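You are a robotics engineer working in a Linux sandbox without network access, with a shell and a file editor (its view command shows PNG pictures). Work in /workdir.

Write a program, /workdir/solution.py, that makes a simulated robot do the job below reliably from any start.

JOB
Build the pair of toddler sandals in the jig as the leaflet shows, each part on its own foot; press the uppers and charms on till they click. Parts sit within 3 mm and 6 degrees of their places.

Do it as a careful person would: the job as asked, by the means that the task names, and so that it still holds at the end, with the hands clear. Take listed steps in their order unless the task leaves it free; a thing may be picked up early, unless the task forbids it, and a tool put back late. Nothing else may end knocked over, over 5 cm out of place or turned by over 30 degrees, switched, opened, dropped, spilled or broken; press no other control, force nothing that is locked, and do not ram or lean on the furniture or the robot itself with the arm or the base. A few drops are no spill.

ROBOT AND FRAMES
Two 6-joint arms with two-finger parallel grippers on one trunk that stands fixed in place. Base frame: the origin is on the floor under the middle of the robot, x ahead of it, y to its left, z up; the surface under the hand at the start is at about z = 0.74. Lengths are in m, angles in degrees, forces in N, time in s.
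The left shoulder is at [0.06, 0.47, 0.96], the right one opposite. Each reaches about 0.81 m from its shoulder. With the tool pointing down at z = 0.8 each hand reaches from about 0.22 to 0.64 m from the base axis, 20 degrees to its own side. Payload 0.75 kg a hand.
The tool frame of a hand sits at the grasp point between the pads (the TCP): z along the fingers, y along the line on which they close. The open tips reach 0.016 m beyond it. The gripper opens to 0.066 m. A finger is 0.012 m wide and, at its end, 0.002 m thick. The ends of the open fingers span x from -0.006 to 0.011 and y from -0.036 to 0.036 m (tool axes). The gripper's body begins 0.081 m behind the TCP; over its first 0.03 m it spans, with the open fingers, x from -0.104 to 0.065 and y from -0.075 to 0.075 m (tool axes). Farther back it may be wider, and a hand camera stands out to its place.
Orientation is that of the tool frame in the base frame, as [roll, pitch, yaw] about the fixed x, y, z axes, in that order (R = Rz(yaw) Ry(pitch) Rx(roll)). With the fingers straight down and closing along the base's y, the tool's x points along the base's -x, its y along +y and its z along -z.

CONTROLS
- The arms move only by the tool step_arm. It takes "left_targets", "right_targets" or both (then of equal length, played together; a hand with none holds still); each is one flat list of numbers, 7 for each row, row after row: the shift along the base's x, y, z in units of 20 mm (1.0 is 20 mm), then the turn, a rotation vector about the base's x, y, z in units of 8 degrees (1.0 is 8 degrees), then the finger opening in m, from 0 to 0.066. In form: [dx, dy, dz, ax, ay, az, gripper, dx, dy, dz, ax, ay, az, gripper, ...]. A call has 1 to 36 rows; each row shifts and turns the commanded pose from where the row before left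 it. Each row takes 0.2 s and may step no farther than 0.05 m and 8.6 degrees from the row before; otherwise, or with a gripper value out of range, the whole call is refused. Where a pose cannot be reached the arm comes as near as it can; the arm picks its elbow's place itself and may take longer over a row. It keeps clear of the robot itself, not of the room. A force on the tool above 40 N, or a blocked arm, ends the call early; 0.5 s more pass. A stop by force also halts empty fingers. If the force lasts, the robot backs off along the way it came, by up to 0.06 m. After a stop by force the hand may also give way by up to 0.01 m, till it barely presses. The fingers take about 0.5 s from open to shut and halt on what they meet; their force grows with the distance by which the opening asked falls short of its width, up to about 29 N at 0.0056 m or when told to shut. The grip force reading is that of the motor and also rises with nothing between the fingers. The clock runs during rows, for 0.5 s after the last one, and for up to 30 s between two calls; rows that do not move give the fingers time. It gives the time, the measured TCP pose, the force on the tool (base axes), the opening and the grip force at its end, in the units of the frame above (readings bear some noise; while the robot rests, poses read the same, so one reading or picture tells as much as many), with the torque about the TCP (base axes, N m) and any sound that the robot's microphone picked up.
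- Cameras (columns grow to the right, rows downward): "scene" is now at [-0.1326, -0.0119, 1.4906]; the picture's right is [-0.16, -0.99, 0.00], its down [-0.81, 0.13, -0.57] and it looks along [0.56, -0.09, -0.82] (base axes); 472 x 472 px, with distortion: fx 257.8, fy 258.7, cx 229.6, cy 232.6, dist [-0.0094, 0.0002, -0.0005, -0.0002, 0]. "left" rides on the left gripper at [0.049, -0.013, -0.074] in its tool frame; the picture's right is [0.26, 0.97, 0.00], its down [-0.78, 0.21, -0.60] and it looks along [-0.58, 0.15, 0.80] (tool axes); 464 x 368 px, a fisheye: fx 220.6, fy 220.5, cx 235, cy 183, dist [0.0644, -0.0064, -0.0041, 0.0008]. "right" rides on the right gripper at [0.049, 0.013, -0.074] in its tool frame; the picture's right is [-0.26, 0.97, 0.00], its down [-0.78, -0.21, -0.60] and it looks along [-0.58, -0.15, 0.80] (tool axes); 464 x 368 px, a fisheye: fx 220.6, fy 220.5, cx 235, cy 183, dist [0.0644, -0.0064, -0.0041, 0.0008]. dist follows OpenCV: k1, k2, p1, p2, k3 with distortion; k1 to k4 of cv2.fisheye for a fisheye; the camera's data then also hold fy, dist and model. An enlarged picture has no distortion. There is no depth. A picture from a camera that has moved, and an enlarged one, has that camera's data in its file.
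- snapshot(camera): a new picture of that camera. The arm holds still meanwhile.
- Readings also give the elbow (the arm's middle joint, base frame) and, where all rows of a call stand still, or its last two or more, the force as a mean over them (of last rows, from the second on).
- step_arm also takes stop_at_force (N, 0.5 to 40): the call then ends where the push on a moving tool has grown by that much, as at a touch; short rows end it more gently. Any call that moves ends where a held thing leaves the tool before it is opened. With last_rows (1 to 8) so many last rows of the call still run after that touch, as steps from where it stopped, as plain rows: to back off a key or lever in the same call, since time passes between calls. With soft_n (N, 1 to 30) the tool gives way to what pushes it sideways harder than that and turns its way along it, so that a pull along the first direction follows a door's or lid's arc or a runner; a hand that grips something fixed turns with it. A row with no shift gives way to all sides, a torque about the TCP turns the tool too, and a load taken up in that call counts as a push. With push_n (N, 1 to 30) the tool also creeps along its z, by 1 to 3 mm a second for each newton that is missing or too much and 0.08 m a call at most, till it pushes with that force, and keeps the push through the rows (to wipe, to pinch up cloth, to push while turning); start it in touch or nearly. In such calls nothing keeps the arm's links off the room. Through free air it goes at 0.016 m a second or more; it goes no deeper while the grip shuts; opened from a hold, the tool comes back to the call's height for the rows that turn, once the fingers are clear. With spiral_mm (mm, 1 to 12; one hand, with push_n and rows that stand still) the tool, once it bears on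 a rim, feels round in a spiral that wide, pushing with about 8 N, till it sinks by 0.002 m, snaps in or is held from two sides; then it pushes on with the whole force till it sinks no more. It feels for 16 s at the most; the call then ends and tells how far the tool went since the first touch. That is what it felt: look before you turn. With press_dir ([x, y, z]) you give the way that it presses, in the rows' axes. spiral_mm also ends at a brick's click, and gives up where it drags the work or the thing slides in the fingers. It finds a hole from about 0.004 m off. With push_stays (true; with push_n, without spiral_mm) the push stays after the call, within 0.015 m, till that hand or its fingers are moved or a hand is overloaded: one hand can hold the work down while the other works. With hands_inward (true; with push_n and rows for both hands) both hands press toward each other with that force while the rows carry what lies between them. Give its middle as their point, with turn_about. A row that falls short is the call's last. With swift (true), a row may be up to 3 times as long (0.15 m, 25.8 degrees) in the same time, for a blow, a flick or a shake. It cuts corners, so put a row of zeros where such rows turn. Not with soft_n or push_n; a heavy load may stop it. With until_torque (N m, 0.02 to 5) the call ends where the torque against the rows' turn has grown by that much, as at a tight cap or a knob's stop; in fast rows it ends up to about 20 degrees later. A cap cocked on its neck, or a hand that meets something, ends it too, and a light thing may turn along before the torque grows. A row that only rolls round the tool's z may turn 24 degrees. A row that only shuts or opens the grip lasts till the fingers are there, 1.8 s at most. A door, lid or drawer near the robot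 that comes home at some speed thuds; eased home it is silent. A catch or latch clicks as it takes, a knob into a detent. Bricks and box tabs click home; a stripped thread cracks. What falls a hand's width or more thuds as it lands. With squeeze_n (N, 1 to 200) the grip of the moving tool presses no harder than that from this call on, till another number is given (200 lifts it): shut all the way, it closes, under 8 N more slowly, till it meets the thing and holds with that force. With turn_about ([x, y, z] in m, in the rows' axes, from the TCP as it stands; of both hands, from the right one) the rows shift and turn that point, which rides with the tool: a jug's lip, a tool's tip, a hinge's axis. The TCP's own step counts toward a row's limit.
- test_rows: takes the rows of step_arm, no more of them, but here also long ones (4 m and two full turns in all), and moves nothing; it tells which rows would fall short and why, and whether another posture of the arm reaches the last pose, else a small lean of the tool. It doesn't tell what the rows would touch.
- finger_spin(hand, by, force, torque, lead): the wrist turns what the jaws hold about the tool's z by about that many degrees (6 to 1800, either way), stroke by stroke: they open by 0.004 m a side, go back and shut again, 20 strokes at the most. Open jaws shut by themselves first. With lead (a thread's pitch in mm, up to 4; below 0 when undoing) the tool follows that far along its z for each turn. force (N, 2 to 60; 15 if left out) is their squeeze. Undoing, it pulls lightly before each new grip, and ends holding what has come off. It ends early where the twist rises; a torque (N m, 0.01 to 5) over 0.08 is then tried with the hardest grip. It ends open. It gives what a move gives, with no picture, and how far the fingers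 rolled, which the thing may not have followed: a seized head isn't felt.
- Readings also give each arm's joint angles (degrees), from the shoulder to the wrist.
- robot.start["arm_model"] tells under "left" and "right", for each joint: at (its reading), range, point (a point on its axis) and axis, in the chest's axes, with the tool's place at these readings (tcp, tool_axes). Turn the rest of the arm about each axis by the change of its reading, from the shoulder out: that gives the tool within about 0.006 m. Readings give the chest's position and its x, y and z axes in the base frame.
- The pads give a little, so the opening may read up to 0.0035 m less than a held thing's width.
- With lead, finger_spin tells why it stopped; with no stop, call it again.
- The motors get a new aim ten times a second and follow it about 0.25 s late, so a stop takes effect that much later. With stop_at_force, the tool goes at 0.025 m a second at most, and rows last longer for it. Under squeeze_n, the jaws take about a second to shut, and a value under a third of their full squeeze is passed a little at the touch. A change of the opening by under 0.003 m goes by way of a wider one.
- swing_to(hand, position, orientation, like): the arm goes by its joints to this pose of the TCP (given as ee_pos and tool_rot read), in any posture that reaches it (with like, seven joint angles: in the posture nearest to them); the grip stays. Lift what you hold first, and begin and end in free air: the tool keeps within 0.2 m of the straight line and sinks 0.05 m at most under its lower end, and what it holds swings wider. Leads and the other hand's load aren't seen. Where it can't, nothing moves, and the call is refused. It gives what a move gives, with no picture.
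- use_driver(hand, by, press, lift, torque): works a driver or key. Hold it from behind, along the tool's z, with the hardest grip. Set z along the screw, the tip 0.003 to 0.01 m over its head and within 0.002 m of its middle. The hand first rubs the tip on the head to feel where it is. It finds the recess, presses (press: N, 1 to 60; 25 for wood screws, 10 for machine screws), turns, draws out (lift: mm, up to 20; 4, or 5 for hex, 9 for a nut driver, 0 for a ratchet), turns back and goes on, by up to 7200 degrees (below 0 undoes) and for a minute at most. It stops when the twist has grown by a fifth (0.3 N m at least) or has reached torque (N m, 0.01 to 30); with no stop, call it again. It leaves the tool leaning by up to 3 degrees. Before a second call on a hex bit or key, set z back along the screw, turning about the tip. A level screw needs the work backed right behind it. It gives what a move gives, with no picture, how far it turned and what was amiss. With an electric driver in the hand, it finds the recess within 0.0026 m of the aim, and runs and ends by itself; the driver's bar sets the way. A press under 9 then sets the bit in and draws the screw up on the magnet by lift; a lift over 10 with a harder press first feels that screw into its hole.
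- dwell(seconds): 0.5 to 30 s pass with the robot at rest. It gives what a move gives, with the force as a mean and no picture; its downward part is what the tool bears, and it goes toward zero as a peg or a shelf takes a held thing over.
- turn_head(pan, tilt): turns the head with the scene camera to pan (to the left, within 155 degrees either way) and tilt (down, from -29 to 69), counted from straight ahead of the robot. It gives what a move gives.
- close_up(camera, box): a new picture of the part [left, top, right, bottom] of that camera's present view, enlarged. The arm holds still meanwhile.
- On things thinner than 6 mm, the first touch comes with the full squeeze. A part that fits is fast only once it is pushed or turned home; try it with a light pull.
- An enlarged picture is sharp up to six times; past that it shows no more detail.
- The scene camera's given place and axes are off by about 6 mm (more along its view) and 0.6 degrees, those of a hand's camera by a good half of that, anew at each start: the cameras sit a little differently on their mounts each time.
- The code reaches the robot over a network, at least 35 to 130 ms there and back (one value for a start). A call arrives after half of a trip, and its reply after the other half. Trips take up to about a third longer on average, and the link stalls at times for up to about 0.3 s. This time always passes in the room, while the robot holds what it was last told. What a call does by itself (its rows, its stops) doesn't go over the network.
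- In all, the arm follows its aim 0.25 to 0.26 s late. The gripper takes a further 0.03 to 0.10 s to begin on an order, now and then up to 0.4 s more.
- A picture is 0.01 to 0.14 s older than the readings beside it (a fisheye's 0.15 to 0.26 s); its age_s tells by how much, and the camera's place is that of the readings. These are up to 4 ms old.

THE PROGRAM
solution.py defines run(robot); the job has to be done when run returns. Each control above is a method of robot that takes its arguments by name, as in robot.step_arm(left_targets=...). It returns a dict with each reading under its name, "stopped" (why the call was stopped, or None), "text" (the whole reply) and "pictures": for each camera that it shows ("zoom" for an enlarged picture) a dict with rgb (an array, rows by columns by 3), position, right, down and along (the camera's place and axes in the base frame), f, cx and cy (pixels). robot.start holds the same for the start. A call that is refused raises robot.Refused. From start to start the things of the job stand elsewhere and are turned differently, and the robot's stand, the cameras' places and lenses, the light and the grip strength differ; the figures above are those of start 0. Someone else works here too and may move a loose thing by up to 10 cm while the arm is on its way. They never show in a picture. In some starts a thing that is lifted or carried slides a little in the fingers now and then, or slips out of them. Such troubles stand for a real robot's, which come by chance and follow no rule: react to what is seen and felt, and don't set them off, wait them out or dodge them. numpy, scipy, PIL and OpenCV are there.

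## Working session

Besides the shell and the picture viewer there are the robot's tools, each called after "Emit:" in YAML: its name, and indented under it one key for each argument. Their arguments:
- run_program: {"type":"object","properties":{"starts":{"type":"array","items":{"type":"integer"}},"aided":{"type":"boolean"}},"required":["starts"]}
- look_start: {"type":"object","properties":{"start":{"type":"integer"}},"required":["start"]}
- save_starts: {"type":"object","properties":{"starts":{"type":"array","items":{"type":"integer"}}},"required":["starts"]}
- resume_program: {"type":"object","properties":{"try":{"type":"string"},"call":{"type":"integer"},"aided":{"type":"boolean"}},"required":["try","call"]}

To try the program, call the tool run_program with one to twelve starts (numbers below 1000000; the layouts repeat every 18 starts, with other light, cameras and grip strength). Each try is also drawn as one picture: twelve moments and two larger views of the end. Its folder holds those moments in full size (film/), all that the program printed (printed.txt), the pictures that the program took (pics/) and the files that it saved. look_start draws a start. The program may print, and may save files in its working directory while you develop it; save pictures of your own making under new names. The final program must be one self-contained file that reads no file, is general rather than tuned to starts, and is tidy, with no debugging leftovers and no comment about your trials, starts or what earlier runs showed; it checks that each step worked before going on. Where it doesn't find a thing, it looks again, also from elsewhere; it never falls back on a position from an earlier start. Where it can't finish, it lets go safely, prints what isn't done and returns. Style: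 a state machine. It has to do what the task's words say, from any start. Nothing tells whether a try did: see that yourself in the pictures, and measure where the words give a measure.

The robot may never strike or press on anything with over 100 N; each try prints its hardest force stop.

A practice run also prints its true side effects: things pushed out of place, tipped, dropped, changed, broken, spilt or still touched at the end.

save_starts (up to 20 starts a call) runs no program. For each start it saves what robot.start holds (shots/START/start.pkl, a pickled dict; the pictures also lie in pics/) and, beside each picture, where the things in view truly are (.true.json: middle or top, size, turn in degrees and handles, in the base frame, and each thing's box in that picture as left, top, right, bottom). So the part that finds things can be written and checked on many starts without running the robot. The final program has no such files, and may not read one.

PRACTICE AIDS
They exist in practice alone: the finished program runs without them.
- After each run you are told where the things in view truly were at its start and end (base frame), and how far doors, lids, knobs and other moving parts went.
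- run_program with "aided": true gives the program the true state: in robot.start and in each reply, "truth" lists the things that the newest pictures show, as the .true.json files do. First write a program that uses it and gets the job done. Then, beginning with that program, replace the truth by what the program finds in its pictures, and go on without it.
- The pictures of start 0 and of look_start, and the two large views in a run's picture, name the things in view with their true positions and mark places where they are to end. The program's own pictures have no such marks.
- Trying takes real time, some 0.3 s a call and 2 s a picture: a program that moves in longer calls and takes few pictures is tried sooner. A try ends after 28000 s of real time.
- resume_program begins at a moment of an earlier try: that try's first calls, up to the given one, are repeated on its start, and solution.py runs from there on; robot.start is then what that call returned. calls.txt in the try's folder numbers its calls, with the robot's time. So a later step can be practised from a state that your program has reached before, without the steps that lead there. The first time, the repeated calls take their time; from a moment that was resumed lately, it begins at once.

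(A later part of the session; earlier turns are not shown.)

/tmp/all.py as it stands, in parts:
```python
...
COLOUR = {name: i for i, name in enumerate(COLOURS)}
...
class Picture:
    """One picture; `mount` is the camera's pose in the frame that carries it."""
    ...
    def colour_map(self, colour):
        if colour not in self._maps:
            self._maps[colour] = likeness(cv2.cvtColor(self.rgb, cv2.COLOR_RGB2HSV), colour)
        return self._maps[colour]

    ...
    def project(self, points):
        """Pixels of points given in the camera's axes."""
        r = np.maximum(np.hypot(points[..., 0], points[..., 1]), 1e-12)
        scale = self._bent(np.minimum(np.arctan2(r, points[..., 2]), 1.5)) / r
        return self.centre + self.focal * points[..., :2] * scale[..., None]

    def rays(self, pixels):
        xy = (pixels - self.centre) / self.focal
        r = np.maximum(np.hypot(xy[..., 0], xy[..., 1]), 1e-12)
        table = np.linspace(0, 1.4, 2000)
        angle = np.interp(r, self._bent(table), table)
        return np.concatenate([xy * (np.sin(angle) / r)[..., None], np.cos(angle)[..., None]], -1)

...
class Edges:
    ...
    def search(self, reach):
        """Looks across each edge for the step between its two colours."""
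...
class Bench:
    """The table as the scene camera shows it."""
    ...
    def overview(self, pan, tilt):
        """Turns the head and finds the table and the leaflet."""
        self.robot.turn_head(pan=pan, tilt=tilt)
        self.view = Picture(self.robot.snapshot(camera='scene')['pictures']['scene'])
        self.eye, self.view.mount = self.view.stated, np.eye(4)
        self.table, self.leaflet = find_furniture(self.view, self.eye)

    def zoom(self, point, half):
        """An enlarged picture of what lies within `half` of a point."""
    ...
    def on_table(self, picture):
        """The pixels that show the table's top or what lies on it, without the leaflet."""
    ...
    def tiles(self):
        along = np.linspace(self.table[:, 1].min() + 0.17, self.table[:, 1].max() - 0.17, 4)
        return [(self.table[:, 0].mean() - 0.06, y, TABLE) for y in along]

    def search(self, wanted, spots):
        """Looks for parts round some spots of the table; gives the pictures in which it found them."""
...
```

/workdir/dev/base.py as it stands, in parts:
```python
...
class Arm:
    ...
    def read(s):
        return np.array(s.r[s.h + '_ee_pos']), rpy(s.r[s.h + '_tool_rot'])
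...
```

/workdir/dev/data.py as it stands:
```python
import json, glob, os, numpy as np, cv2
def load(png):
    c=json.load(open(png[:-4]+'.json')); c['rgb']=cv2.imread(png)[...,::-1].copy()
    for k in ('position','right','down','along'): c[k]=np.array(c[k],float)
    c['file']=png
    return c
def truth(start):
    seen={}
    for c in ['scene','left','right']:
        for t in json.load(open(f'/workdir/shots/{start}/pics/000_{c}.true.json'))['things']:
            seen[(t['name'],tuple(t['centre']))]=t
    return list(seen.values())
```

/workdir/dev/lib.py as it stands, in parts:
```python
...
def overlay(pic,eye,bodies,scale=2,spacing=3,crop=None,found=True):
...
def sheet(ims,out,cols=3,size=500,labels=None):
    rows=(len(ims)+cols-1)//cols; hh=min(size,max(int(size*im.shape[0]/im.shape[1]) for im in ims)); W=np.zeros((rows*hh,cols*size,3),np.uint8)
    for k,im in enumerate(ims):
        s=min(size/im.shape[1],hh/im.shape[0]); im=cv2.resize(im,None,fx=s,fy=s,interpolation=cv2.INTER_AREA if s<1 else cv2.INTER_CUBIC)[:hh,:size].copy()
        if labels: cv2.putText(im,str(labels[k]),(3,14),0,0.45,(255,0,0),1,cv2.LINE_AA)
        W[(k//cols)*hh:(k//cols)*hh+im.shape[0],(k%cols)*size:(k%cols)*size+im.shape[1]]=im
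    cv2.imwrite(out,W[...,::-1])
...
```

Emit:
run_program:
  starts: [9,10,11,12,13,14,15,16,17]

```text
start 9: the program ran to its end; ended at 23 s after 41 calls; force stops 0; side effects: none; picture: runs/008_start9/film.png
truly, at the start (base frame, m): left outsole middle [0.53, 0.225, 0.755], turned -88.0 degrees; left midsole middle [0.582, -0.263, 0.744], turned -78.0 degrees; left footbed middle [0.527, 0.453, 0.744], turned -29.0 degrees; heel cushion middle [0.369, -0.005, 0.744], turned 81.0 degrees; ball cushion middle [0.294, -0.233, 0.744], turned 6.0 degrees; right outsole middle [0.613, -0.417, 0.755], turned 14.0 degrees; right midsole middle [0.56, 0.312, 0.744], turned -90.0 degrees; right footbed middle [0.53, -0.145, 0.744], turned -92.0 degrees; heel cushion middle [0.337, -0.306, 0.744], turned -37.0 degrees; ball cushion middle [0.294, -0.185, 0.744], turned 78.0 degrees; left toe cap middle [0.416, -0.451, 0.757], turned 32.0 degrees; clover charm middle [0.415, -0.128, 0.744], turned 40.0 degrees; left instep strap middle [0.345, 0.237, 0.762], turned -3.0 degrees; star charm middle [0.431, 0.345, 0.744], turned 84.0 degrees; left heel cup middle [0.346, -0.083, 0.76], turned -2.0 degrees; right toe cap middle [0.319, 0.417, 0.757], turned 172.0 degrees
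truly, at the end (base frame, m): left outsole middle [0.53, 0.225, 0.755], turned -88.0 degrees; left midsole middle [0.582, -0.263, 0.744], turned -78.0 degrees; left footbed middle [0.527, 0.453, 0.744], turned -29.0 degrees; heel cushion middle [0.369, -0.005, 0.744], turned 81.0 degrees; ball cushion middle [0.294, -0.233, 0.744], turned 6.0 degrees; right outsole middle [0.613, -0.417, 0.755], turned 14.0 degrees; right midsole middle [0.56, 0.312, 0.744], turned -90.0 degrees; right footbed middle [0.53, -0.145, 0.744], turned -92.0 degrees; heel cushion middle [0.337, -0.306, 0.744], turned -37.0 degrees; ball cushion middle [0.294, -0.185, 0.744], turned 78.0 degrees; left toe cap middle [0.416, -0.451, 0.757], turned 32.0 degrees; clover charm middle [0.415, -0.128, 0.744], turned 40.0 degrees; left instep strap middle [0.345, 0.237, 0.762], turned -3.0 degrees; star charm middle [0.431, 0.345, 0.744], turned 84.0 degrees; left heel cup middle [0.346, -0.083, 0.76], turned -2.0 degrees; right toe cap middle [0.319, 0.417, 0.757], turned 172.0 degrees
missing [] 21 68.92815256118774

start 10: the program ran to its end; ended at 20 s after 41 calls; force stops 0; side effects: none; picture: runs/008_start10/film.png
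truly, at the start (base frame, m): left outsole middle [0.499, 0.035, 0.755], turned -92.0 degrees; left midsole middle [0.517, -0.457, 0.744], turned -72.0 degrees; left footbed middle [0.57, 0.272, 0.744], turned -160.0 degrees; heel cushion middle [0.48, 0.209, 0.744], turned -4.0 degrees; ball cushion middle [0.347, -0.111, 0.744], turned -69.0 degrees; right outsole middle [0.679, -0.59, 0.755], turned 158.0 degrees; right midsole middle [0.623, 0.13, 0.744], turned -90.0 degrees; right footbed middle [0.53, -0.345, 0.744], turned -92.0 degrees; heel cushion middle [0.329, -0.159, 0.744], turned -3.0 degrees; ball cushion middle [0.41, -0.352, 0.744], turned -107.0 degrees; left toe cap middle [0.338, -0.473, 0.757], turned 69.0 degrees; clover charm middle [0.495, -0.635, 0.744], turned -116.0 degrees; left instep strap middle [0.293, 0.244, 0.762], turned 82.0 degrees; star charm middle [0.416, 0.236, 0.744], turned -68.0 degrees; left heel cup middle [0.32, -0.298, 0.76], turned -97.0 degrees; right toe cap middle [0.34, 0.115, 0.757], turned 116.0 degrees
truly, at the end (base frame, m): left outsole middle [0.499, 0.035, 0.755], turned -92.0 degrees; left midsole middle [0.517, -0.457, 0.744], turned -72.0 degrees; left footbed middle [0.57, 0.272, 0.744], turned -160.0 degrees; heel cushion middle [0.48, 0.209, 0.744], turned -4.0 degrees; ball cushion middle [0.347, -0.111, 0.744], turned -69.0 degrees; right outsole middle [0.679, -0.59, 0.755], turned 158.0 degrees; right midsole middle [0.623, 0.13, 0.744], turned -90.0 degrees; right footbed middle [0.53, -0.345, 0.744], turned -92.0 degrees; heel cushion middle [0.329, -0.159, 0.744], turned -3.0 degrees; ball cushion middle [0.41, -0.352, 0.744], turned -107.0 degrees; left toe cap middle [0.338, -0.473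, 0.757], turned 69.0 degrees; clover charm middle [0.495, -0.635, 0.744], turned -116.0 degrees; left instep strap middle [0.293, 0.244, 0.762], turned 82.0 degrees; star charm middle [0.416, 0.236, 0.744], turned -68.0 degrees; left heel cup middle [0.32, -0.298, 0.76], turned -97.0 degrees; right toe cap middle [0.34, 0.115, 0.757], turned 116.0 degrees
missing ['right heel cup'] 22 65.50028347969055

start 11: the program ran to its end; ended at 18 s after 35 calls; force stops 0; side effects: none; picture: runs/008_start11/film.png
truly, at the start (base frame, m): left outsole middle [0.574, 0.162, 0.755], turned -85.0 degrees; left midsole middle [0.607, -0.279, 0.744], turned -82.0 degrees; left footbed middle [0.726, 0.423, 0.744], turned -155.0 degrees; heel cushion middle [0.385, 0.158, 0.744], turned 127.0 degrees; ball cushion middle [0.344, 0.04, 0.744], turned -70.0 degrees; right outsole middle [0.522, -0.409, 0.755], turned -96.0 degrees; right midsole middle [0.599, 0.288, 0.744], turned -89.0 degrees; right footbed middle [0.58, -0.168, 0.744], turned -73.0 degrees; heel cushion middle [0.435, -0.231, 0.744], turned -120.0 degrees; ball cushion middle [0.403, -0.055, 0.744], turned 174.0 degrees; left toe cap middle [0.505, -0.558, 0.757], turned -24.0 degrees; left instep strap middle [0.453, 0.261, 0.762], turned 172.0 degrees; star charm middle [0.345, 0.318, 0.744], turned 7.0 degrees; left heel cup middle [0.443, -0.169, 0.76], turned -8.0 degrees; right toe cap middle [0.463, 0.395, 0.757], turned -172.0 degrees; flower charm middle [0.399, 0.103, 0.744], turned -128.0 degrees
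truly, at the end (base frame, m): left outsole middle [0.574, 0.162, 0.755], turned -85.0 degrees; left midsole middle [0.607, -0.279, 0.744], turned -82.0 degrees; left footbed middle [0.726, 0.423, 0.744], turned -155.0 degrees; heel cushion middle [0.385, 0.158, 0.744], turned 127.0 degrees; ball cushion middle [0.344, 0.04, 0.744], turned -70.0 degrees; right outsole middle [0.522, -0.409, 0.755], turned -96.0 degrees; right midsole middle [0.599, 0.288, 0.744], turned -89.0 degrees; right footbed middle [0.58, -0.168, 0.744], turned -73.0 degrees; heel cushion middle [0.435, -0.231, 0.744], turned -120.0 degrees; ball cushion middle [0.403, -0.055, 0.744], turned 174.0 degrees; left toe cap middle [0.505, -0.558, 0.757], turned -24.0 degrees; clover charm middle [0.484, -0.34, 0.744], turned 104.0 degrees; left instep strap middle [0.453, 0.261, 0.762], turned 172.0 degrees; star charm middle [0.345, 0.318, 0.744], turned 7.0 degrees; left heel cup middle [0.443, -0.169, 0.76], turned -8.0 degrees; right toe cap middle [0.463, 0.395, 0.757], turned -172.0 degrees
missing [] 21 45.38350820541382

start 12: the program ran to its end; ended at 17 s after 37 calls; force stops 0; side effects: none; picture: runs/008_start12/film.png
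truly, at the start (base frame, m): left outsole middle [0.58, 0.175, 0.755], turned -88.0 degrees; left midsole middle [0.697, -0.288, 0.744], turned -86.0 degrees; left footbed middle [0.58, 0.365, 0.744], turned -87.0 degrees; heel cushion middle [0.447, 0.273, 0.744], turned 67.0 degrees; ball cushion middle [0.364, -0.13, 0.744], turned -157.0 degrees; right outsole middle [0.498, -0.471, 0.755], turned 172.0 degrees; right midsole middle [0.586, 0.27, 0.744], turned -83.0 degrees; right footbed middle [0.552, -0.195, 0.744], turned -86.0 degrees; heel cushion middle [0.501, -0.281, 0.744], turned 22.0 degrees; ball cushion middle [0.415, -0.18, 0.744], turned 83.0 degrees; left toe cap middle [0.406, -0.426, 0.757], turned -178.0 degrees; clover charm middle [0.346, -0.378, 0.744], turned -169.0 degrees; left instep strap middle [0.658, 0.46, 0.762], turned -169.0 degrees; star charm middle [0.428, 0.441, 0.744], turned 97.0 degrees; left heel cup middle [0.403, -0.292, 0.76], turned -33.0 degrees; right toe cap middle [0.409, 0.354, 0.757], turned 3.0 degrees
truly, at the end (base frame, m): left outsole middle [0.58, 0.175, 0.755], turned -88.0 degrees; left midsole middle [0.697, -0.288, 0.744], turned -86.0 degrees; left footbed middle [0.58, 0.365, 0.744], turned -87.0 degrees; heel cushion middle [0.447, 0.273, 0.744], turned 67.0 degrees; ball cushion middle [0.364, -0.13, 0.744], turned -157.0 degrees; right outsole middle [0.498, -0.471, 0.755], turned 172.0 degrees; right midsole middle [0.586, 0.27, 0.744], turned -83.0 degrees; right footbed middle [0.552, -0.195, 0.744], turned -86.0 degrees; heel cushion middle [0.501, -0.281, 0.744], turned 22.0 degrees; ball cushion middle [0.415, -0.18, 0.744], turned 83.0 degrees; left toe cap middle [0.406, -0.426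, 0.757], turned -178.0 degrees; clover charm middle [0.346, -0.378, 0.744], turned -169.0 degrees; left instep strap middle [0.658, 0.46, 0.762], turned -169.0 degrees; star charm middle [0.428, 0.441, 0.744], turned 97.0 degrees; left heel cup middle [0.403, -0.292, 0.76], turned -33.0 degrees; right toe cap middle [0.409, 0.354, 0.757], turned 3.0 degrees
missing [] 21 54.03530836105347

start 13: the program ran to its end; ended at 19 s after 35 calls; force stops 0; side effects: none; picture: runs/008_start13/film.png
truly, at the start (base frame, m): left outsole middle [0.532, 0.025, 0.755], turned -90.0 degrees; left midsole middle [0.509, -0.451, 0.744], turned -96.0 degrees; left footbed middle [0.606, 0.287, 0.744], turned -8.0 degrees; heel cushion middle [0.301, 0.14, 0.744], turned 131.0 degrees; ball cushion middle [0.33, -0.122, 0.744], turned -106.0 degrees; right outsole middle [0.545, -0.599, 0.755], turned 51.0 degrees; right midsole middle [0.512, 0.117, 0.744], turned -88.0 degrees; right footbed middle [0.539, -0.352, 0.744], turned -95.0 degrees; heel cushion middle [0.338, -0.209, 0.744], turned -39.0 degrees; ball cushion middle [0.294, 0.015, 0.744], turned -19.0 degrees; left toe cap middle [0.396, -0.613, 0.757], turned -142.0 degrees; clover charm middle [0.284, -0.44, 0.744], turned -89.0 degrees; left instep strap middle [0.372, 0.16, 0.762], turned -95.0 degrees; star charm middle [0.314, 0.241, 0.744], turned -87.0 degrees; left heel cup middle [0.315, -0.325, 0.76], turned -66.0 degrees; right toe cap middle [0.451, 0.198, 0.757], turned 88.0 degrees
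truly, at the end (base frame, m): left outsole middle [0.532, 0.025, 0.755], turned -90.0 degrees; left midsole middle [0.509, -0.451, 0.744], turned -96.0 degrees; left footbed middle [0.606, 0.287, 0.744], turned -8.0 degrees; heel cushion middle [0.301, 0.14, 0.744], turned 131.0 degrees; ball cushion middle [0.33, -0.122, 0.744], turned -106.0 degrees; right outsole middle [0.545, -0.599, 0.755], turned 51.0 degrees; right midsole middle [0.512, 0.117, 0.744], turned -88.0 degrees; right footbed middle [0.539, -0.352, 0.744], turned -95.0 degrees; heel cushion middle [0.338, -0.209, 0.744], turned -39.0 degrees; ball cushion middle [0.294, 0.015, 0.744], turned -19.0 degrees; left toe cap middle [0.396, -0.613, 0.757], turned -142.0 degrees; clover charm middle [0.284, -0.44, 0.744], turned -89.0 degrees; left instep strap middle [0.372, 0.16, 0.762], turned -95.0 degrees; star charm middle [0.314, 0.241, 0.744], turned -87.0 degrees; left heel cup middle [0.315, -0.325, 0.76], turned -66.0 degrees; right toe cap middle [0.451, 0.198, 0.757], turned 88.0 degrees
missing [] 21 55.639747619628906

start 14: the program ran to its end; ended at 23 s after 39 calls; force stops 0; side effects: none; picture: runs/008_start14/film.png
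truly, at the start (base frame, m): left outsole middle [0.522, 0.004, 0.755], turned -88.0 degrees; left midsole middle [0.524, -0.442, 0.744], turned -77.0 degrees; left footbed middle [0.632, 0.294, 0.744], turned -38.0 degrees; heel cushion middle [0.328, -0.101, 0.744], turned -145.0 degrees; ball cushion middle [0.347, -0.158, 0.744], turned -103.0 degrees; right outsole middle [0.713, -0.511, 0.755], turned 49.0 degrees; right midsole middle [0.463, 0.127, 0.744], turned -91.0 degrees; right footbed middle [0.528, -0.339, 0.744], turned -88.0 degrees; heel cushion middle [0.375, -0.002, 0.744], turned -154.0 degrees; ball cushion middle [0.381, -0.322, 0.744], turned -12.0 degrees; left toe cap middle [0.373, -0.393, 0.757], turned -96.0 degrees; clover charm middle [0.395, -0.659, 0.744], turned 87.0 degrees; left instep strap middle [0.506, 0.264, 0.762], turned 150.0 degrees; star charm middle [0.35, 0.192, 0.744], turned -169.0 degrees; left heel cup middle [0.374, -0.524, 0.76], turned -113.0 degrees; right toe cap middle [0.329, 0.287, 0.757], turned 63.0 degrees
truly, at the end (base frame, m): left outsole middle [0.522, 0.004, 0.755], turned -88.0 degrees; left midsole middle [0.524, -0.442, 0.744], turned -77.0 degrees; left footbed middle [0.632, 0.294, 0.744], turned -38.0 degrees; heel cushion middle [0.328, -0.101, 0.744], turned -145.0 degrees; ball cushion middle [0.347, -0.158, 0.744], turned -103.0 degrees; right outsole middle [0.713, -0.511, 0.755], turned 49.0 degrees; right midsole middle [0.463, 0.127, 0.744], turned -91.0 degrees; right footbed middle [0.528, -0.339, 0.744], turned -88.0 degrees; heel cushion middle [0.375, -0.002, 0.744], turned -154.0 degrees; ball cushion middle [0.381, -0.322, 0.744], turned -12.0 degrees; left toe cap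 middle [0.373, -0.393, 0.757], turned -96.0 degrees; clover charm middle [0.395, -0.659, 0.744], turned 87.0 degrees; left instep strap middle [0.506, 0.264, 0.762], turned 150.0 degrees; star charm middle [0.35, 0.192, 0.744], turned -169.0 degrees; left heel cup middle [0.374, -0.524, 0.76], turned -113.0 degrees; right toe cap middle [0.329, 0.287, 0.757], turned 63.0 degrees
missing [] 21 65.85799288749695

start 15: the program ran to its end; ended at 21 s after 39 calls; force stops 0; side effects: none; picture: runs/008_start15/film.png
truly, at the start (base frame, m): left outsole middle [0.51, 0.018, 0.755], turned 106.0 degrees; left midsole middle [0.548, -0.437, 0.744], turned -89.0 degrees; left footbed middle [0.526, 0.213, 0.744], turned -91.0 degrees; heel cushion middle [0.39, 0.214, 0.744], turned -74.0 degrees; ball cushion middle [0.339, -0.123, 0.744], turned 125.0 degrees; right outsole middle [0.663, -0.558, 0.755], turned -72.0 degrees; right midsole middle [0.533, 0.128, 0.744], turned -89.0 degrees; right footbed middle [0.533, -0.331, 0.744], turned -89.0 degrees; heel cushion middle [0.319, -0.277, 0.744], turned 166.0 degrees; ball cushion middle [0.335, -0.219, 0.744], turned 22.0 degrees; left toe cap middle [0.373, -0.426, 0.757], turned -36.0 degrees; clover charm middle [0.308, -0.578, 0.744], turned 43.0 degrees; left instep strap middle [0.333, 0.139, 0.762], turned -123.0 degrees; star charm middle [0.644, 0.203, 0.744], turned 132.0 degrees; left heel cup middle [0.339, -0.346, 0.76], turned 90.0 degrees; right toe cap middle [0.341, 0.315, 0.757], turned -66.0 degrees
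truly, at the end (base frame, m): left outsole middle [0.51, 0.018, 0.755], turned 106.0 degrees; left midsole middle [0.548, -0.437, 0.744], turned -89.0 degrees; left footbed middle [0.526, 0.213, 0.744], turned -91.0 degrees; heel cushion middle [0.39, 0.214, 0.744], turned -74.0 degrees; ball cushion middle [0.339, -0.123, 0.744], turned 125.0 degrees; right outsole middle [0.663, -0.558, 0.755], turned -72.0 degrees; right midsole middle [0.533, 0.128, 0.744], turned -89.0 degrees; right footbed middle [0.533, -0.331, 0.744], turned -89.0 degrees; heel cushion middle [0.319, -0.277, 0.744], turned 166.0 degrees; ball cushion middle [0.335, -0.219, 0.744], turned 22.0 degrees; left toe cap middle [0.373, -0.426, 0.757], turned -36.0 degrees; clover charm middle [0.308, -0.578, 0.744], turned 43.0 degrees; left instep strap middle [0.333, 0.139, 0.762], turned -123.0 degrees; star charm middle [0.644, 0.203, 0.744], turned 132.0 degrees; left heel cup middle [0.339, -0.346, 0.76], turned 90.0 degrees; right toe cap middle [0.341, 0.315, 0.757], turned -66.0 degrees
missing [] 21 61.36414194107056

start 16: the program ran to its end; ended at 21 s after 41 calls; force stops 0; side effects: none; picture: runs/008_start16/film.png
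truly, at the start (base frame, m): left outsole middle [0.491, 0.029, 0.755], turned -90.0 degrees; left midsole middle [0.569, -0.546, 0.744], turned 177.0 degrees; left footbed middle [0.523, 0.32, 0.744], turned 47.0 degrees; heel cushion middle [0.242, 0.09, 0.744], turned 60.0 degrees; ball cushion middle [0.451, 0.117, 0.744], turned 41.0 degrees; right outsole middle [0.368, -0.643, 0.755], turned 83.0 degrees; right midsole middle [0.573, 0.144, 0.744], turned -65.0 degrees; right footbed middle [0.461, -0.326, 0.744], turned -94.0 degrees; heel cushion middle [0.249, 0.005, 0.744], turned 125.0 degrees; ball cushion middle [0.281, -0.141, 0.744], turned -157.0 degrees; left toe cap middle [0.284, -0.41, 0.757], turned 143.0 degrees; clover charm middle [0.425, -0.39, 0.744], turned -101.0 degrees; left instep strap middle [0.298, -0.071, 0.762], turned -18.0 degrees; star charm middle [0.258, 0.16, 0.744], turned 125.0 degrees; left heel cup middle [0.278, -0.314, 0.76], turned 178.0 degrees; right toe cap middle [0.326, 0.283, 0.757], turned 165.0 degrees
truly, at the end (base frame, m): left outsole middle [0.491, 0.029, 0.755], turned -90.0 degrees; left midsole middle [0.569, -0.546, 0.744], turned 177.0 degrees; left footbed middle [0.523, 0.32, 0.744], turned 47.0 degrees; heel cushion middle [0.242, 0.09, 0.744], turned 60.0 degrees; ball cushion middle [0.451, 0.117, 0.744], turned 41.0 degrees; right outsole middle [0.368, -0.643, 0.755], turned 83.0 degrees; right midsole middle [0.573, 0.144, 0.744], turned -65.0 degrees; right footbed middle [0.461, -0.326, 0.744], turned -94.0 degrees; heel cushion middle [0.249, 0.005, 0.744], turned 125.0 degrees; ball cushion middle [0.281, -0.141, 0.744], turned -157.0 degrees; left toe cap middle [0.284, -0.41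, 0.757], turned 143.0 degrees; clover charm middle [0.425, -0.39, 0.744], turned -101.0 degrees; left instep strap middle [0.298, -0.071, 0.762], turned -18.0 degrees; star charm middle [0.258, 0.16, 0.744], turned 125.0 degrees; left heel cup middle [0.278, -0.314, 0.76], turned 178.0 degrees; right toe cap middle [0.326, 0.283, 0.757], turned 165.0 degrees
missing [] 21 63.61507868766785

start 17: the program ran to its end; ended at 16 s after 33 calls; force stops 0; side effects: none; picture: runs/008_start17/film.png
truly, at the start (base frame, m): left outsole middle [0.58, 0.166, 0.755], turned -80.0 degrees; left midsole middle [0.674, -0.306, 0.744], turned 90.0 degrees; left footbed middle [0.605, 0.419, 0.744], turned 178.0 degrees; heel cushion middle [0.373, 0.133, 0.744], turned -142.0 degrees; ball cushion middle [0.471, -0.191, 0.744], turned -1.0 degrees; right outsole middle [0.649, -0.438, 0.755], turned -125.0 degrees; right midsole middle [0.587, 0.284, 0.744], turned -86.0 degrees; right footbed middle [0.584, -0.191, 0.744], turned -96.0 degrees; heel cushion middle [0.484, -0.346, 0.744], turned 170.0 degrees; ball cushion middle [0.452, 0.158, 0.744], turned 72.0 degrees; left toe cap middle [0.517, -0.292, 0.757], turned -3.0 degrees; clover charm middle [0.376, 0.067, 0.744], turned 15.0 degrees; left instep strap middle [0.487, 0.492, 0.762], turned -164.0 degrees; star charm middle [0.378, 0.37, 0.744], turned -116.0 degrees; left heel cup middle [0.355, -0.104, 0.76], turned 49.0 degrees; right toe cap middle [0.409, 0.46, 0.757], turned -72.0 degrees
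truly, at the end (base frame, m): left outsole middle [0.58, 0.166, 0.755], turned -80.0 degrees; left midsole middle [0.674, -0.306, 0.744], turned 90.0 degrees; left footbed middle [0.605, 0.419, 0.744], turned 178.0 degrees; heel cushion middle [0.373, 0.133, 0.744], turned -142.0 degrees; ball cushion middle [0.471, -0.191, 0.744], turned -1.0 degrees; right outsole middle [0.649, -0.438, 0.755], turned -125.0 degrees; right midsole middle [0.587, 0.284, 0.744], turned -86.0 degrees; right footbed middle [0.584, -0.191, 0.744], turned -96.0 degrees; heel cushion middle [0.484, -0.346, 0.744], turned 170.0 degrees; ball cushion middle [0.452, 0.158, 0.744], turned 72.0 degrees; left toe cap middle [0.517, -0.292, 0.757], turned -3.0 degrees; clover charm middle [0.376, 0.067, 0.744], turned 15.0 degrees; left instep strap middle [0.487, 0.492, 0.762], turned -164.0 degrees; star charm middle [0.378, 0.37, 0.744], turned -116.0 degrees; left heel cup middle [0.355, -0.104, 0.76], turned 49.0 degrees; right toe cap middle [0.409, 0.46, 0.757], turned -72.0 degrees
missing ['left heel cup'] 20 49.371474504470825
```

```bash
cd /workdir; cat > dev/t_survey2.py <<'EOF'
exec(open('/workdir/dev/lib.py').read())
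class Fake:
    def __init__(s,d):
        fs=sorted(glob.glob(d+'/pics/*.png')); s.raw=load([f for f in fs if 'scene' in f][1]); s.t=[load(f) for f in fs if 'zoom' in f]; s.n=0; s.log=[]
    def turn_head(s,**k): pass
    def snapshot(s,camera): return {'pictures':{'scene':s.raw}}
    def close_up(s,camera,box):
        s.n+=1
        p=Picture(s.raw); c=(np.array(box[:2])+box[2:])/2; r=p.stated[:3,:3]@p.rays(c); f=p.focal[0]*472/(box[2]-box[0])
        best=None
        for t in s.t:
            q=Picture(t,np.ones(3)); u=q.project(q.stated[:3,:3].T@r); d=np.abs(u-q.size/2).max()+300*abs(np.log(q.focal[0]/f))
            if best is None or d<best[0]: best=(d,t)
        s.log.append(best[1]); return {'pictures':{'zoom':best[1]}}
if __name__=='__main__':
  ims=[];labels=[]
  for st in map(int,sys.argv[2:]):
    t0=time.time(); f=Fake(f'/workdir/runs/008_start{st}'); b=Bench(f); b.overview(0,52)
    pics=b.search([b.jig]+b.parts,b.tiles()); t1=time.time()
    print('start',st,'zooms',f.n,'t',round(t1-t0,1),'missing',[p.name for p in [b.jig]+b.parts if p.T is None],'sightings',len(b.sightings))
    print('  ',' | '.join(' '.join(f'{k[0][:4]}{k[1]} {v.score:.2f}' for k,v in sorted(s.items(),key=lambda kv:-kv[1].score)[:2]) for s in b.sightings))
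    for s,p in zip(b.sightings,pics):
        k,v=max(s.items(),key=lambda kv:kv[1].score)
        if v.score<0.9: ims.append(overlay(p,b.eye,[v],4,crop=True)); labels.append(f'{st} {k} {v.score:.2f}')
  if ims: sheet(ims,sys.argv[1],6,300,labels)
EOF
python3 dev/t_survey2.py /tmp/o.png 10 17 11 12 > /tmp/a.txt & python3 dev/t_survey2.py /tmp/p.png 9 13 14 15 16 > /tmp/b.txt; wait; cat /tmp/a.txt /tmp/b.txt
```

```text
start 10 zooms 38 t 44.9 missing ['right heel cup'] sightings 22
   jigL 1.10 | toe L 0.89 | heelL 1.07 heelR 0.80 | toe R 0.82 toe L 0.62 | straR 0.65 straL 0.55 | straL 0.94 straR 0.53 | footR 1.21 | footL 1.22 footR 0.56 | outsR 1.19 outsL 0.66 | outsL 1.13 outsR 0.58 | midsL 0.90 midsR 0.58 | midsR 1.21 midsL 0.69 | midsR 1.22 midsL 0.73 | midsR 1.22 midsL 0.70 | ballL 1.11 | ballL 1.01 | starL 0.93 | heelL 0.95 | heelL 1.02 | clovL 1.23 | flowL 0.88 | hearL 1.23
start 17 zooms 30 t 30.9 missing ['left heel cup'] sightings 20
   jigL 0.64 | toe L 1.02 toe R 0.71 | heelR 1.05 heelL 0.74 | toe R 1.10 toe L 0.89 | straR 0.74 straL 0.65 | straL 0.88 straR 0.59 | footR 0.92 footL 0.55 | footL 0.87 | outsR 0.81 outsL 0.61 | outsL 0.87 outsR 0.63 | midsL 0.86 midsR 0.57 | midsR 0.95 midsL 0.59 | ballL 1.13 | ballL 1.18 | starL 1.14 | heelL 1.26 | heelL 1.21 | clovL 1.25 | flowL 1.08 | hearL 1.27
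start 11 zooms 32 t 35.2 missing [] sightings 21
   jigL 1.17 | toe L 1.15 toe R 0.81 | heelL 1.13 heelR 0.83 | heelR 1.06 heelL 0.79 | toe R 1.06 toe L 0.73 | straR 0.82 straL 0.68 | straL 0.93 straR 0.62 | footR 1.21 footL 0.63 | footL 1.26 footR 0.62 | outsR 1.25 outsL 0.62 | outsL 1.22 outsR 0.51 | midsL 1.21 midsR 0.69 | midsR 1.21 midsL 0.75 | ballL 1.03 starL 0.50 | ballL 1.14 | starL 1.19 | heelL 1.14 | heelL 1.18 | clovL 1.25 | flowL 1.12 | hearL 1.07
start 12 zooms 34 t 31.0 missing [] sightings 21
   jigL 1.18 | toe L 1.14 toe R 0.85 | heelL 1.09 heelR 0.81 | heelR 0.98 heelL 0.82 | toe R 1.13 toe L 0.89 | straR 0.78 straL 0.68 | straL 0.85 straR 0.64 | footR 1.21 footL 0.52 | footL 1.21 footR 0.52 | outsR 1.22 outsL 0.57 | outsL 1.14 outsR 0.55 | midsL 1.24 midsR 0.68 | midsR 1.24 midsL 0.73 | ballL 1.20 | ballL 1.16 | starL 1.08 | heelL 1.13 | heelL 1.11 | clovL 1.23 | flowL 1.14 | hearL 1.22
start 9 zooms 38 t 45.8 missing [] sightings 21
   jigL 1.13 | toe L 0.96 toe R 0.53 | heelR 1.03 heelL 0.80 | heelL 1.09 heelR 0.81 | toe R 0.93 toe L 0.69 | straR 0.98 straL 0.93 | straL 0.87 straR 0.63 | footR 1.21 | footL 1.23 footR 0.53 | outsR 1.23 outsL 0.62 | outsL 1.25 outsR 0.57 | midsL 1.19 midsR 0.60 | midsR 1.21 midsL 0.72 | ballL 1.11 | ballL 0.96 | starL 1.10 | heelL 0.99 | heelL 1.16 | clovL 1.22 | flowL 0.86 | hearL 1.26
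start 13 zooms 32 t 37.8 missing [] sightings 21
   jigL 1.15 | toe L 1.15 toe R 0.84 | heelL 1.03 heelR 0.81 | toe R 0.78 toe L 0.67 | heelR 1.03 heelL 0.80 | straR 0.67 straL 0.65 | straL 0.86 straR 0.61 | footR 1.14 footL 0.55 | footL 1.04 | outsR 1.21 outsL 0.56 | outsL 1.10 outsR 0.51 | midsL 1.13 midsR 0.63 | midsR 0.86 midsL 0.59 | ballL 1.15 | ballL 0.88 | starL 1.24 | heelL 0.96 | heelL 1.03 | clovL 1.09 | flowL 1.07 | hearL 1.07
start 14 zooms 36 t 40.6 missing [] sightings 21
   jigL 1.15 | heelL 1.16 heelR 0.83 | toe L 1.19 toe R 0.83 | heelR 0.99 heelL 0.75 | toe R 1.10 toe L 0.83 | straR 1.03 straL 0.89 | straL 0.90 straR 0.57 | footR 1.24 footL 0.51 | footL 1.21 footR 0.52 | outsR 1.13 outsL 0.65 | outsL 1.12 outsR 0.58 | midsL 1.11 midsR 0.55 | midsR 1.23 midsL 0.56 | ballL 0.95 | ballL 0.99 | starL 1.03 | heelL 1.13 | heelL 1.02 | clovL 1.23 | flowL 1.01 | hearL 1.15
start 15 zooms 36 t 26.4 missing [] sightings 21
   jigL 0.68 | toe L 1.07 toe R 0.75 | heelL 1.02 heelR 0.83 | heelR 1.02 heelL 0.77 | toe R 1.02 toe L 0.80 | straL 0.69 straR 0.69 | straL 0.78 straR 0.63 | footR 1.09 footL 0.51 | footL 1.13 footR 0.52 | outsR 0.80 outsL 0.55 | outsL 0.96 outsR 0.60 | midsL 1.19 midsR 0.57 | midsR 1.21 midsL 0.73 | ballL 1.06 | ballL 0.96 | starL 1.05 | heelL 1.09 | heelL 1.16 | clovL 1.24 | flowL 0.78 | hearL 1.23
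start 16 zooms 38 t 20.4 missing [] sightings 21
   jigL 0.81 | toe L 1.06 toe R 0.74 | heelL 0.99 heelR 0.68 | heelR 0.94 heelL 0.84 | toe R 1.00 toe L 0.74 | straR 0.65 straL 0.62 | straL 0.89 straR 0.66 | footR 1.24 footL 0.55 | footL 1.23 footR 0.56 | outsR 0.90 outsL 0.59 | outsL 1.09 outsR 0.59 | midsL 0.99 midsR 0.54 | midsR 1.12 midsL 0.69 | ballL 1.09 | ballL 1.05 | starL 0.89 | heelL 1.13 | heelL 1.00 | clovL 1.24 | flowL 0.97 | hearL 1.26
```

View /tmp/o.png

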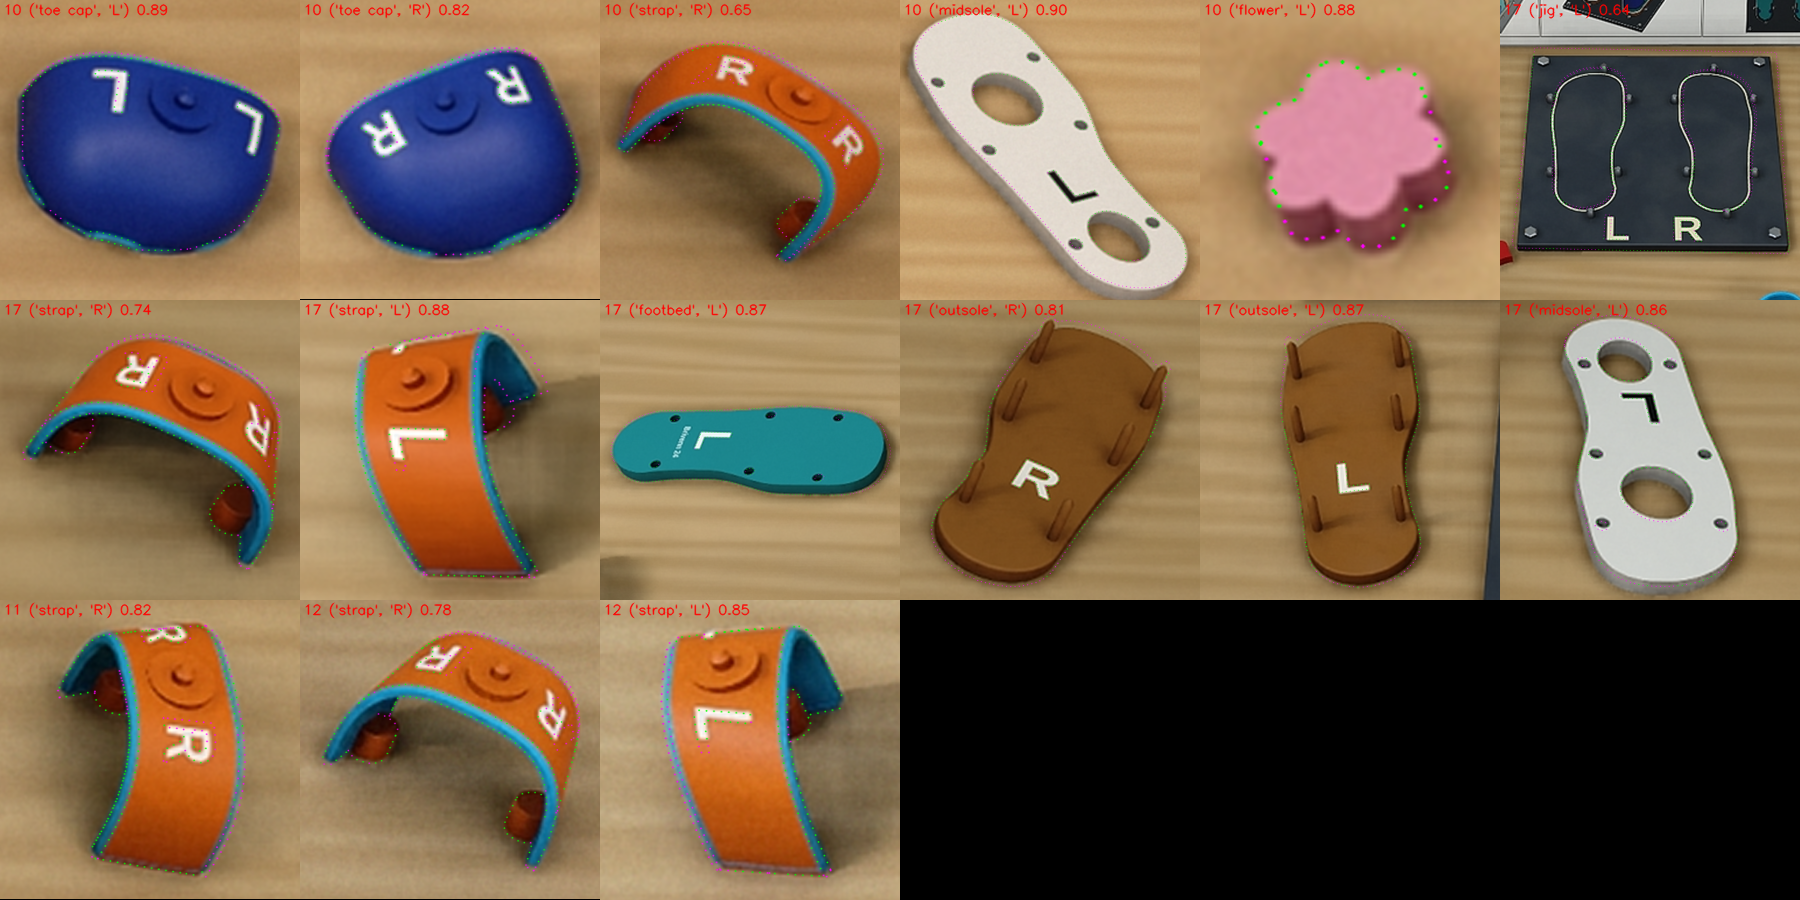

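View /tmp/p.png

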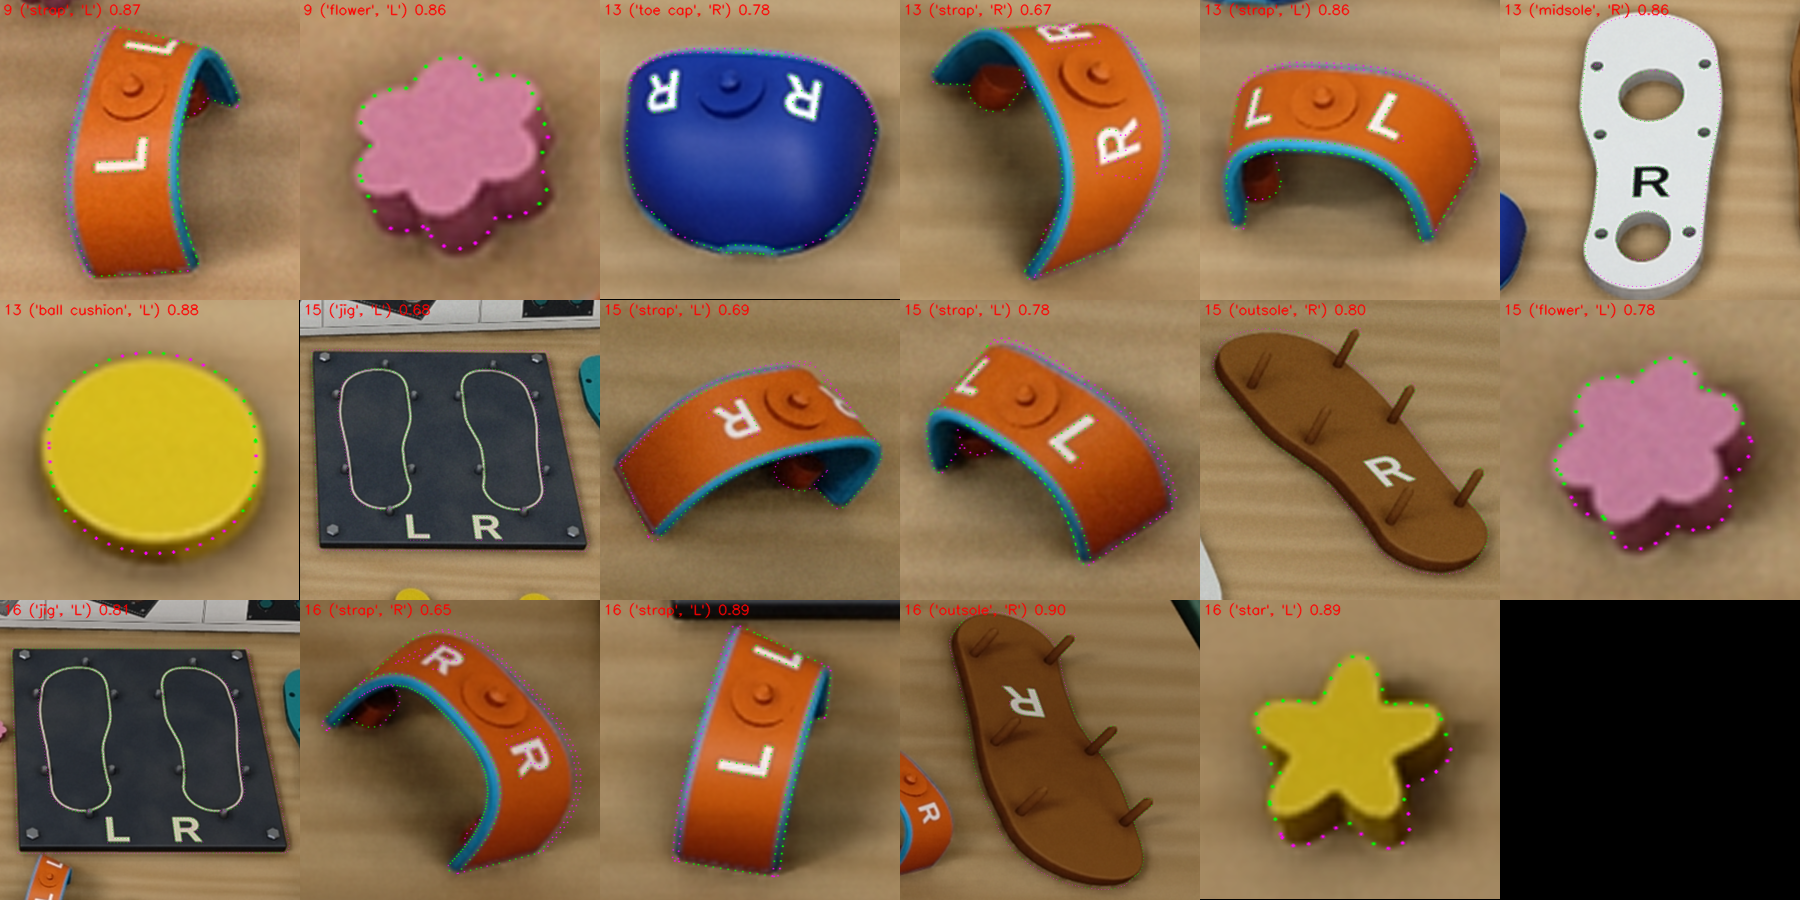

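```bash
cd /workdir; cat dev/bundle.py dev/runbundle.py; cat > /tmp/d.py <<'EOF'
import sys; sys.argv=['x']
src=open('/workdir/dev/t_survey2.py').read().split("if __name__")[0]; exec(src)
ims=[]
for st,P in ((17,(0.355,-0.104,0.75)),(10,None)):
    f=Fake(f'/workdir/runs/008_start{st}'); b=Bench(f); b.overview(0,52)
    for p in b.tiles():
        t=b.zoom(np.array(p),0.26); im=t.raw.copy(); im[t.colour_map(COLOUR['navy'])>0.5]=(255,0,255); im[~b.on_table(t)]//=2; ims.append(im)
sheet(ims,'/tmp/o.png',4,450)
EOF
python3 /tmp/d.py
```

```text
exec(open('/workdir/dev/lib.py').read())
JIGS={}
def jig_guess(start):
    T={t['name']:t['centre'] for t in truth(start)}
    return T
def bodies_for(start,jig=None,loose=1.0):
    B=[]
    for t in truth(start):
        k,T=true_pose(t); b=Body(mesh_of(*k),T,spread(0.35*loose,0.01,0.01,0.35*loose)); b.key=k; b.t=t; B.append(b)
    if jig is not None:
        b=Body(mesh_of('jig'),jig,spread(3,0.01,0.01,1)); b.key=('jig','L'); b.t=None; B.append(b)
    return B
def extra(B,kind,foot,x,y,yaw):
    b=Body(mesh_of(kind,foot),flat(x,y,0.74,yaw),spread(3,0.01,0.01,10)); b.key=(kind,foot); b.t=None; B.append(b); return b
def make_views():
    V=[]
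    J0=flat(0.457,-0.110,0.74,-90)
    B=bodies_for(0,J0)
    V.append(dict(pics=[Picture(load(f)) for f in sorted(glob.glob('runs/002_start0/pics/*zoom.png'))[-3:]],eye=np.eye(4),doubt=spread(10,10,1,1),B=B,name='scene0'))
    for s in range(9):
        V.append(dict(pics=[Picture(load(f)) for f in sorted(glob.glob(f'runs/003_start{s}/pics/*zoom.png'))],eye=np.eye(4),doubt=spread(10,10,1,1),B=bodies_for(s,J0 if s==0 else None),name=f'scene{s}'))
    files=sorted(glob.glob('runs/005_start0/pics/*zoom.png'))[:-1]+sorted(glob.glob('runs/006_start0/pics/*zoom.png'))[:-1]+sorted(glob.glob('runs/004_start0/pics/0[1-9]*right.png'))
    for f in files:
        if '005_start0/pics/030' in f or '005_start0/pics/064' in f: continue
        p=Picture(load(f)); eye=p.stated; p.mount=np.eye(4)
        B=bodies_for(0,J0)
        extra(B,'flower','L',0.4215,0.0095,1.4+0); extra(B,'heart','L',0.3145,-0.147,125.8+90)
        V.append(dict(pics=[p],eye=eye,doubt=spread(10,10,2.5,2.5),B=B,name=f[5:8]+f[-14:-4],hand=True))
    for v in V:
        ps=v['pics']
        v['B']=[b for b in v['B'] if any(p.shows(p.project(apply(b.in_camera(p,v['eye']),b.mesh.middle)),-120 if b.key[0] in('jig','outsole','midsole','footbed') else -40) and apply(b.in_camera(p,v['eye']),b.mesh.middle)[2]>0.03 for p in ps)]
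    return V
def refit(v,first=False):
    for b in v['B']:
        b.mesh=mesh_of(*b.key)
        if b.t is not None: b.prior=true_pose(b.t)[1]
    if first:
        if v.get('hand'):
            v['eye']=aim(v['pics'][0],v['eye'],v['B'],120 if not v['pics'][0].fisheye else 30)
            v['eye'],_=fit(v['pics'],v['eye'],v['doubt'],v['B'],(24,16,10,6,4))
        else: v['eye'],_=fit(v['pics'],v['eye'],v['doubt'],v['B'],(16,10,6,4))
    v['eye'],_=fit(v['pics'],v['eye'],v['doubt'],v['B'],(5,3))
def shape_jac(keys,free):
    J={}
    base={k:mesh_of(*k,fresh=True).vertices for k in keys}
    dep={'outline':['jig','outsole','midsole','footbed'],'pegs':['outsole','midsole','footbed','toe cap','strap','heel cup']}
    for k in keys: J[k]=np.zeros((len(base[k]),3,len(free)),np.float32)
    for n,(name,i) in enumerate(free):
        S[name][i]+=0.01
        for k in keys:
            if name=='outline' and k[0] not in dep[name]: continue
            if name.startswith(('toe cap','strap','heel cup')) and not name.startswith(k[0]): continue
            if name in CHARMS and name!=k[0]: continue
            m=build(*k)
            J[k][:,:,n]=(m.vertices-base[k])/0.01
        S[name][i]-=0.01
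    return J
def step(V,free,reach=4,damp=1.0,prior=None):
    keys=sorted({b.key for v in V for b in v['B']}); J=shape_jac(keys,free); n=len(free)
    H=np.eye(n)*damp; g=np.zeros(n); tot=[]
    if prior: prior(H,g,free)
    for v in V:
        B=v['B']; eye=v['eye']
        for b in B: b.mesh=mesh_of(*b.key)
        doubts=np.concatenate([v['doubt']]+[b.doubt for b in B]); m=len(doubts)
        off=np.concatenate([np.zeros(6)]+[untwist(inverse(b.prior)@b.T) for b in B])
        A=np.zeros((m+n,m+n)); r=np.zeros(m+n); A[:m,:m]=np.eye(m)*10; r[:m]=-off/doubts*10
        for p in v['pics']:
            e=Edges(p,eye,B,3)
            if not len(e.owner): continue
            e.locate(eye,B); e.search(reach); miss,slope=e.misses(),e.slopes()
            rows=np.zeros((len(miss),len(B)+1,6)); gg=slope@p.mount[:3,:3].T
            rows[:,0]=-np.c_[gg,np.cross(apply(p.mount,e.point),gg)]
            gg=np.einsum('ni,nij->nj',slope,e.poses[:,:3,:3]); rows[np.arange(len(miss)),e.owner+1]=np.c_[gg,np.cross(e.local,gg)]
            sh=np.zeros((len(miss),n))
            for k,b in enumerate(B):
                s=e.owner==k
                if s.any(): sh[s]=np.einsum('ni,nip->np',gg[s],J[b.key][e.ends[s,0]]*(1-e.share[s,:,None])+J[b.key][e.ends[s,1]]*e.share[s,:,None])
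            X=np.c_[rows.reshape(len(miss),-1)*doubts,sh]; w=e.weight/(1+(miss/(reach/4))**2)
            A+=X.T@(X*w[:,None]); r+=X.T@(miss*w); tot.append(np.abs(miss[e.weight>0.15]))
        K=np.linalg.solve(A[:m,:m],np.c_[A[:m,m:],r[:m]])
        H+=A[m:,m:]-A[m:,:m]@K[:,:-1]; g+=r[m:]-A[m:,:m]@K[:,-1]
    d=np.linalg.solve(H,g)
    for (name,i),x in zip(free,d): S[name][i]+=np.clip(x,-1.5,1.5)
    _M.clear(); tot=np.concatenate(tot)
    print('median miss',np.median(tot).round(3),'n',len(tot),'max step',np.abs(d).max().round(2),free[np.abs(d).argmax()],flush=True)
def save(): json.dump({k:np.round(v,3).tolist() for k,v in S.items()},open('/workdir/src/params.json','w'))
exec(open('/workdir/dev/bundle.py').read())
V=make_views()
for v in V:
    for b in v['B']:
        if b.key[0]=='heart': b.T=b.prior=b.T@pose((0,-0.003,0)); b.doubt=spread(6,0.01,0.01,10)
    if '005s/035' in v['name']: v['B']=[b for b in v['B'] if b.key[0]!='heart']
    refit(v,True)
skip={'stud','toe cap stud','strap stud','finger','jig pins','jig pin','strap letters R','heel cup letter R'}
free=[(k,i) for k in S if k not in skip for i in range(len(S[k])) if (k,i) not in {('heart',2),('peg',1),('peg',2)}]
S0={k:v.copy() for k,v in S.items()}
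def prior(H,g,free):
    idx={f:n for n,f in enumerate(free)}
    for n,(k,i) in enumerate(free):
        w=30 if k.startswith('glyph') else 3
        H[n,n]+=w; g[n]+=w*(S0[k][i]-S[k][i])
    for c in (0,1):
        J=[idx['outline',i] for i in range(c,96,2)]; e=(S0['outline'][c::2]-S['outline'][c::2]).mean()
        H[np.ix_(J,J)]+=1e5/48**2; g[J]+=1e5*e/48
    # points of the outline and of the heel cup stay at their places along the curve
    for k,st in (('outline',2),('heel cup',3)):
        A=S0[k].reshape(-1,st)[:,:2]; t=np.gradient(A,axis=0); t/=np.linalg.norm(t,axis=1,keepdims=True)
        for j in range(1,len(A)-1):
            J=[idx[k,j*st],idx[k,j*st+1]]; H[np.ix_(J,J)]+=300*np.outer(t[j],t[j]); g[J]+=300*t[j]*(t[j]@(S0[k]-S[k])[j*st:j*st+2])
for r in (8,6,5,4,4,3,3):
    step(V,free,r,5,prior)
    for v in V: refit(v)
    save()
pickle.dump(V,open('/tmp/V.pkl','wb'))
for k in S: print(k,S[k])
```

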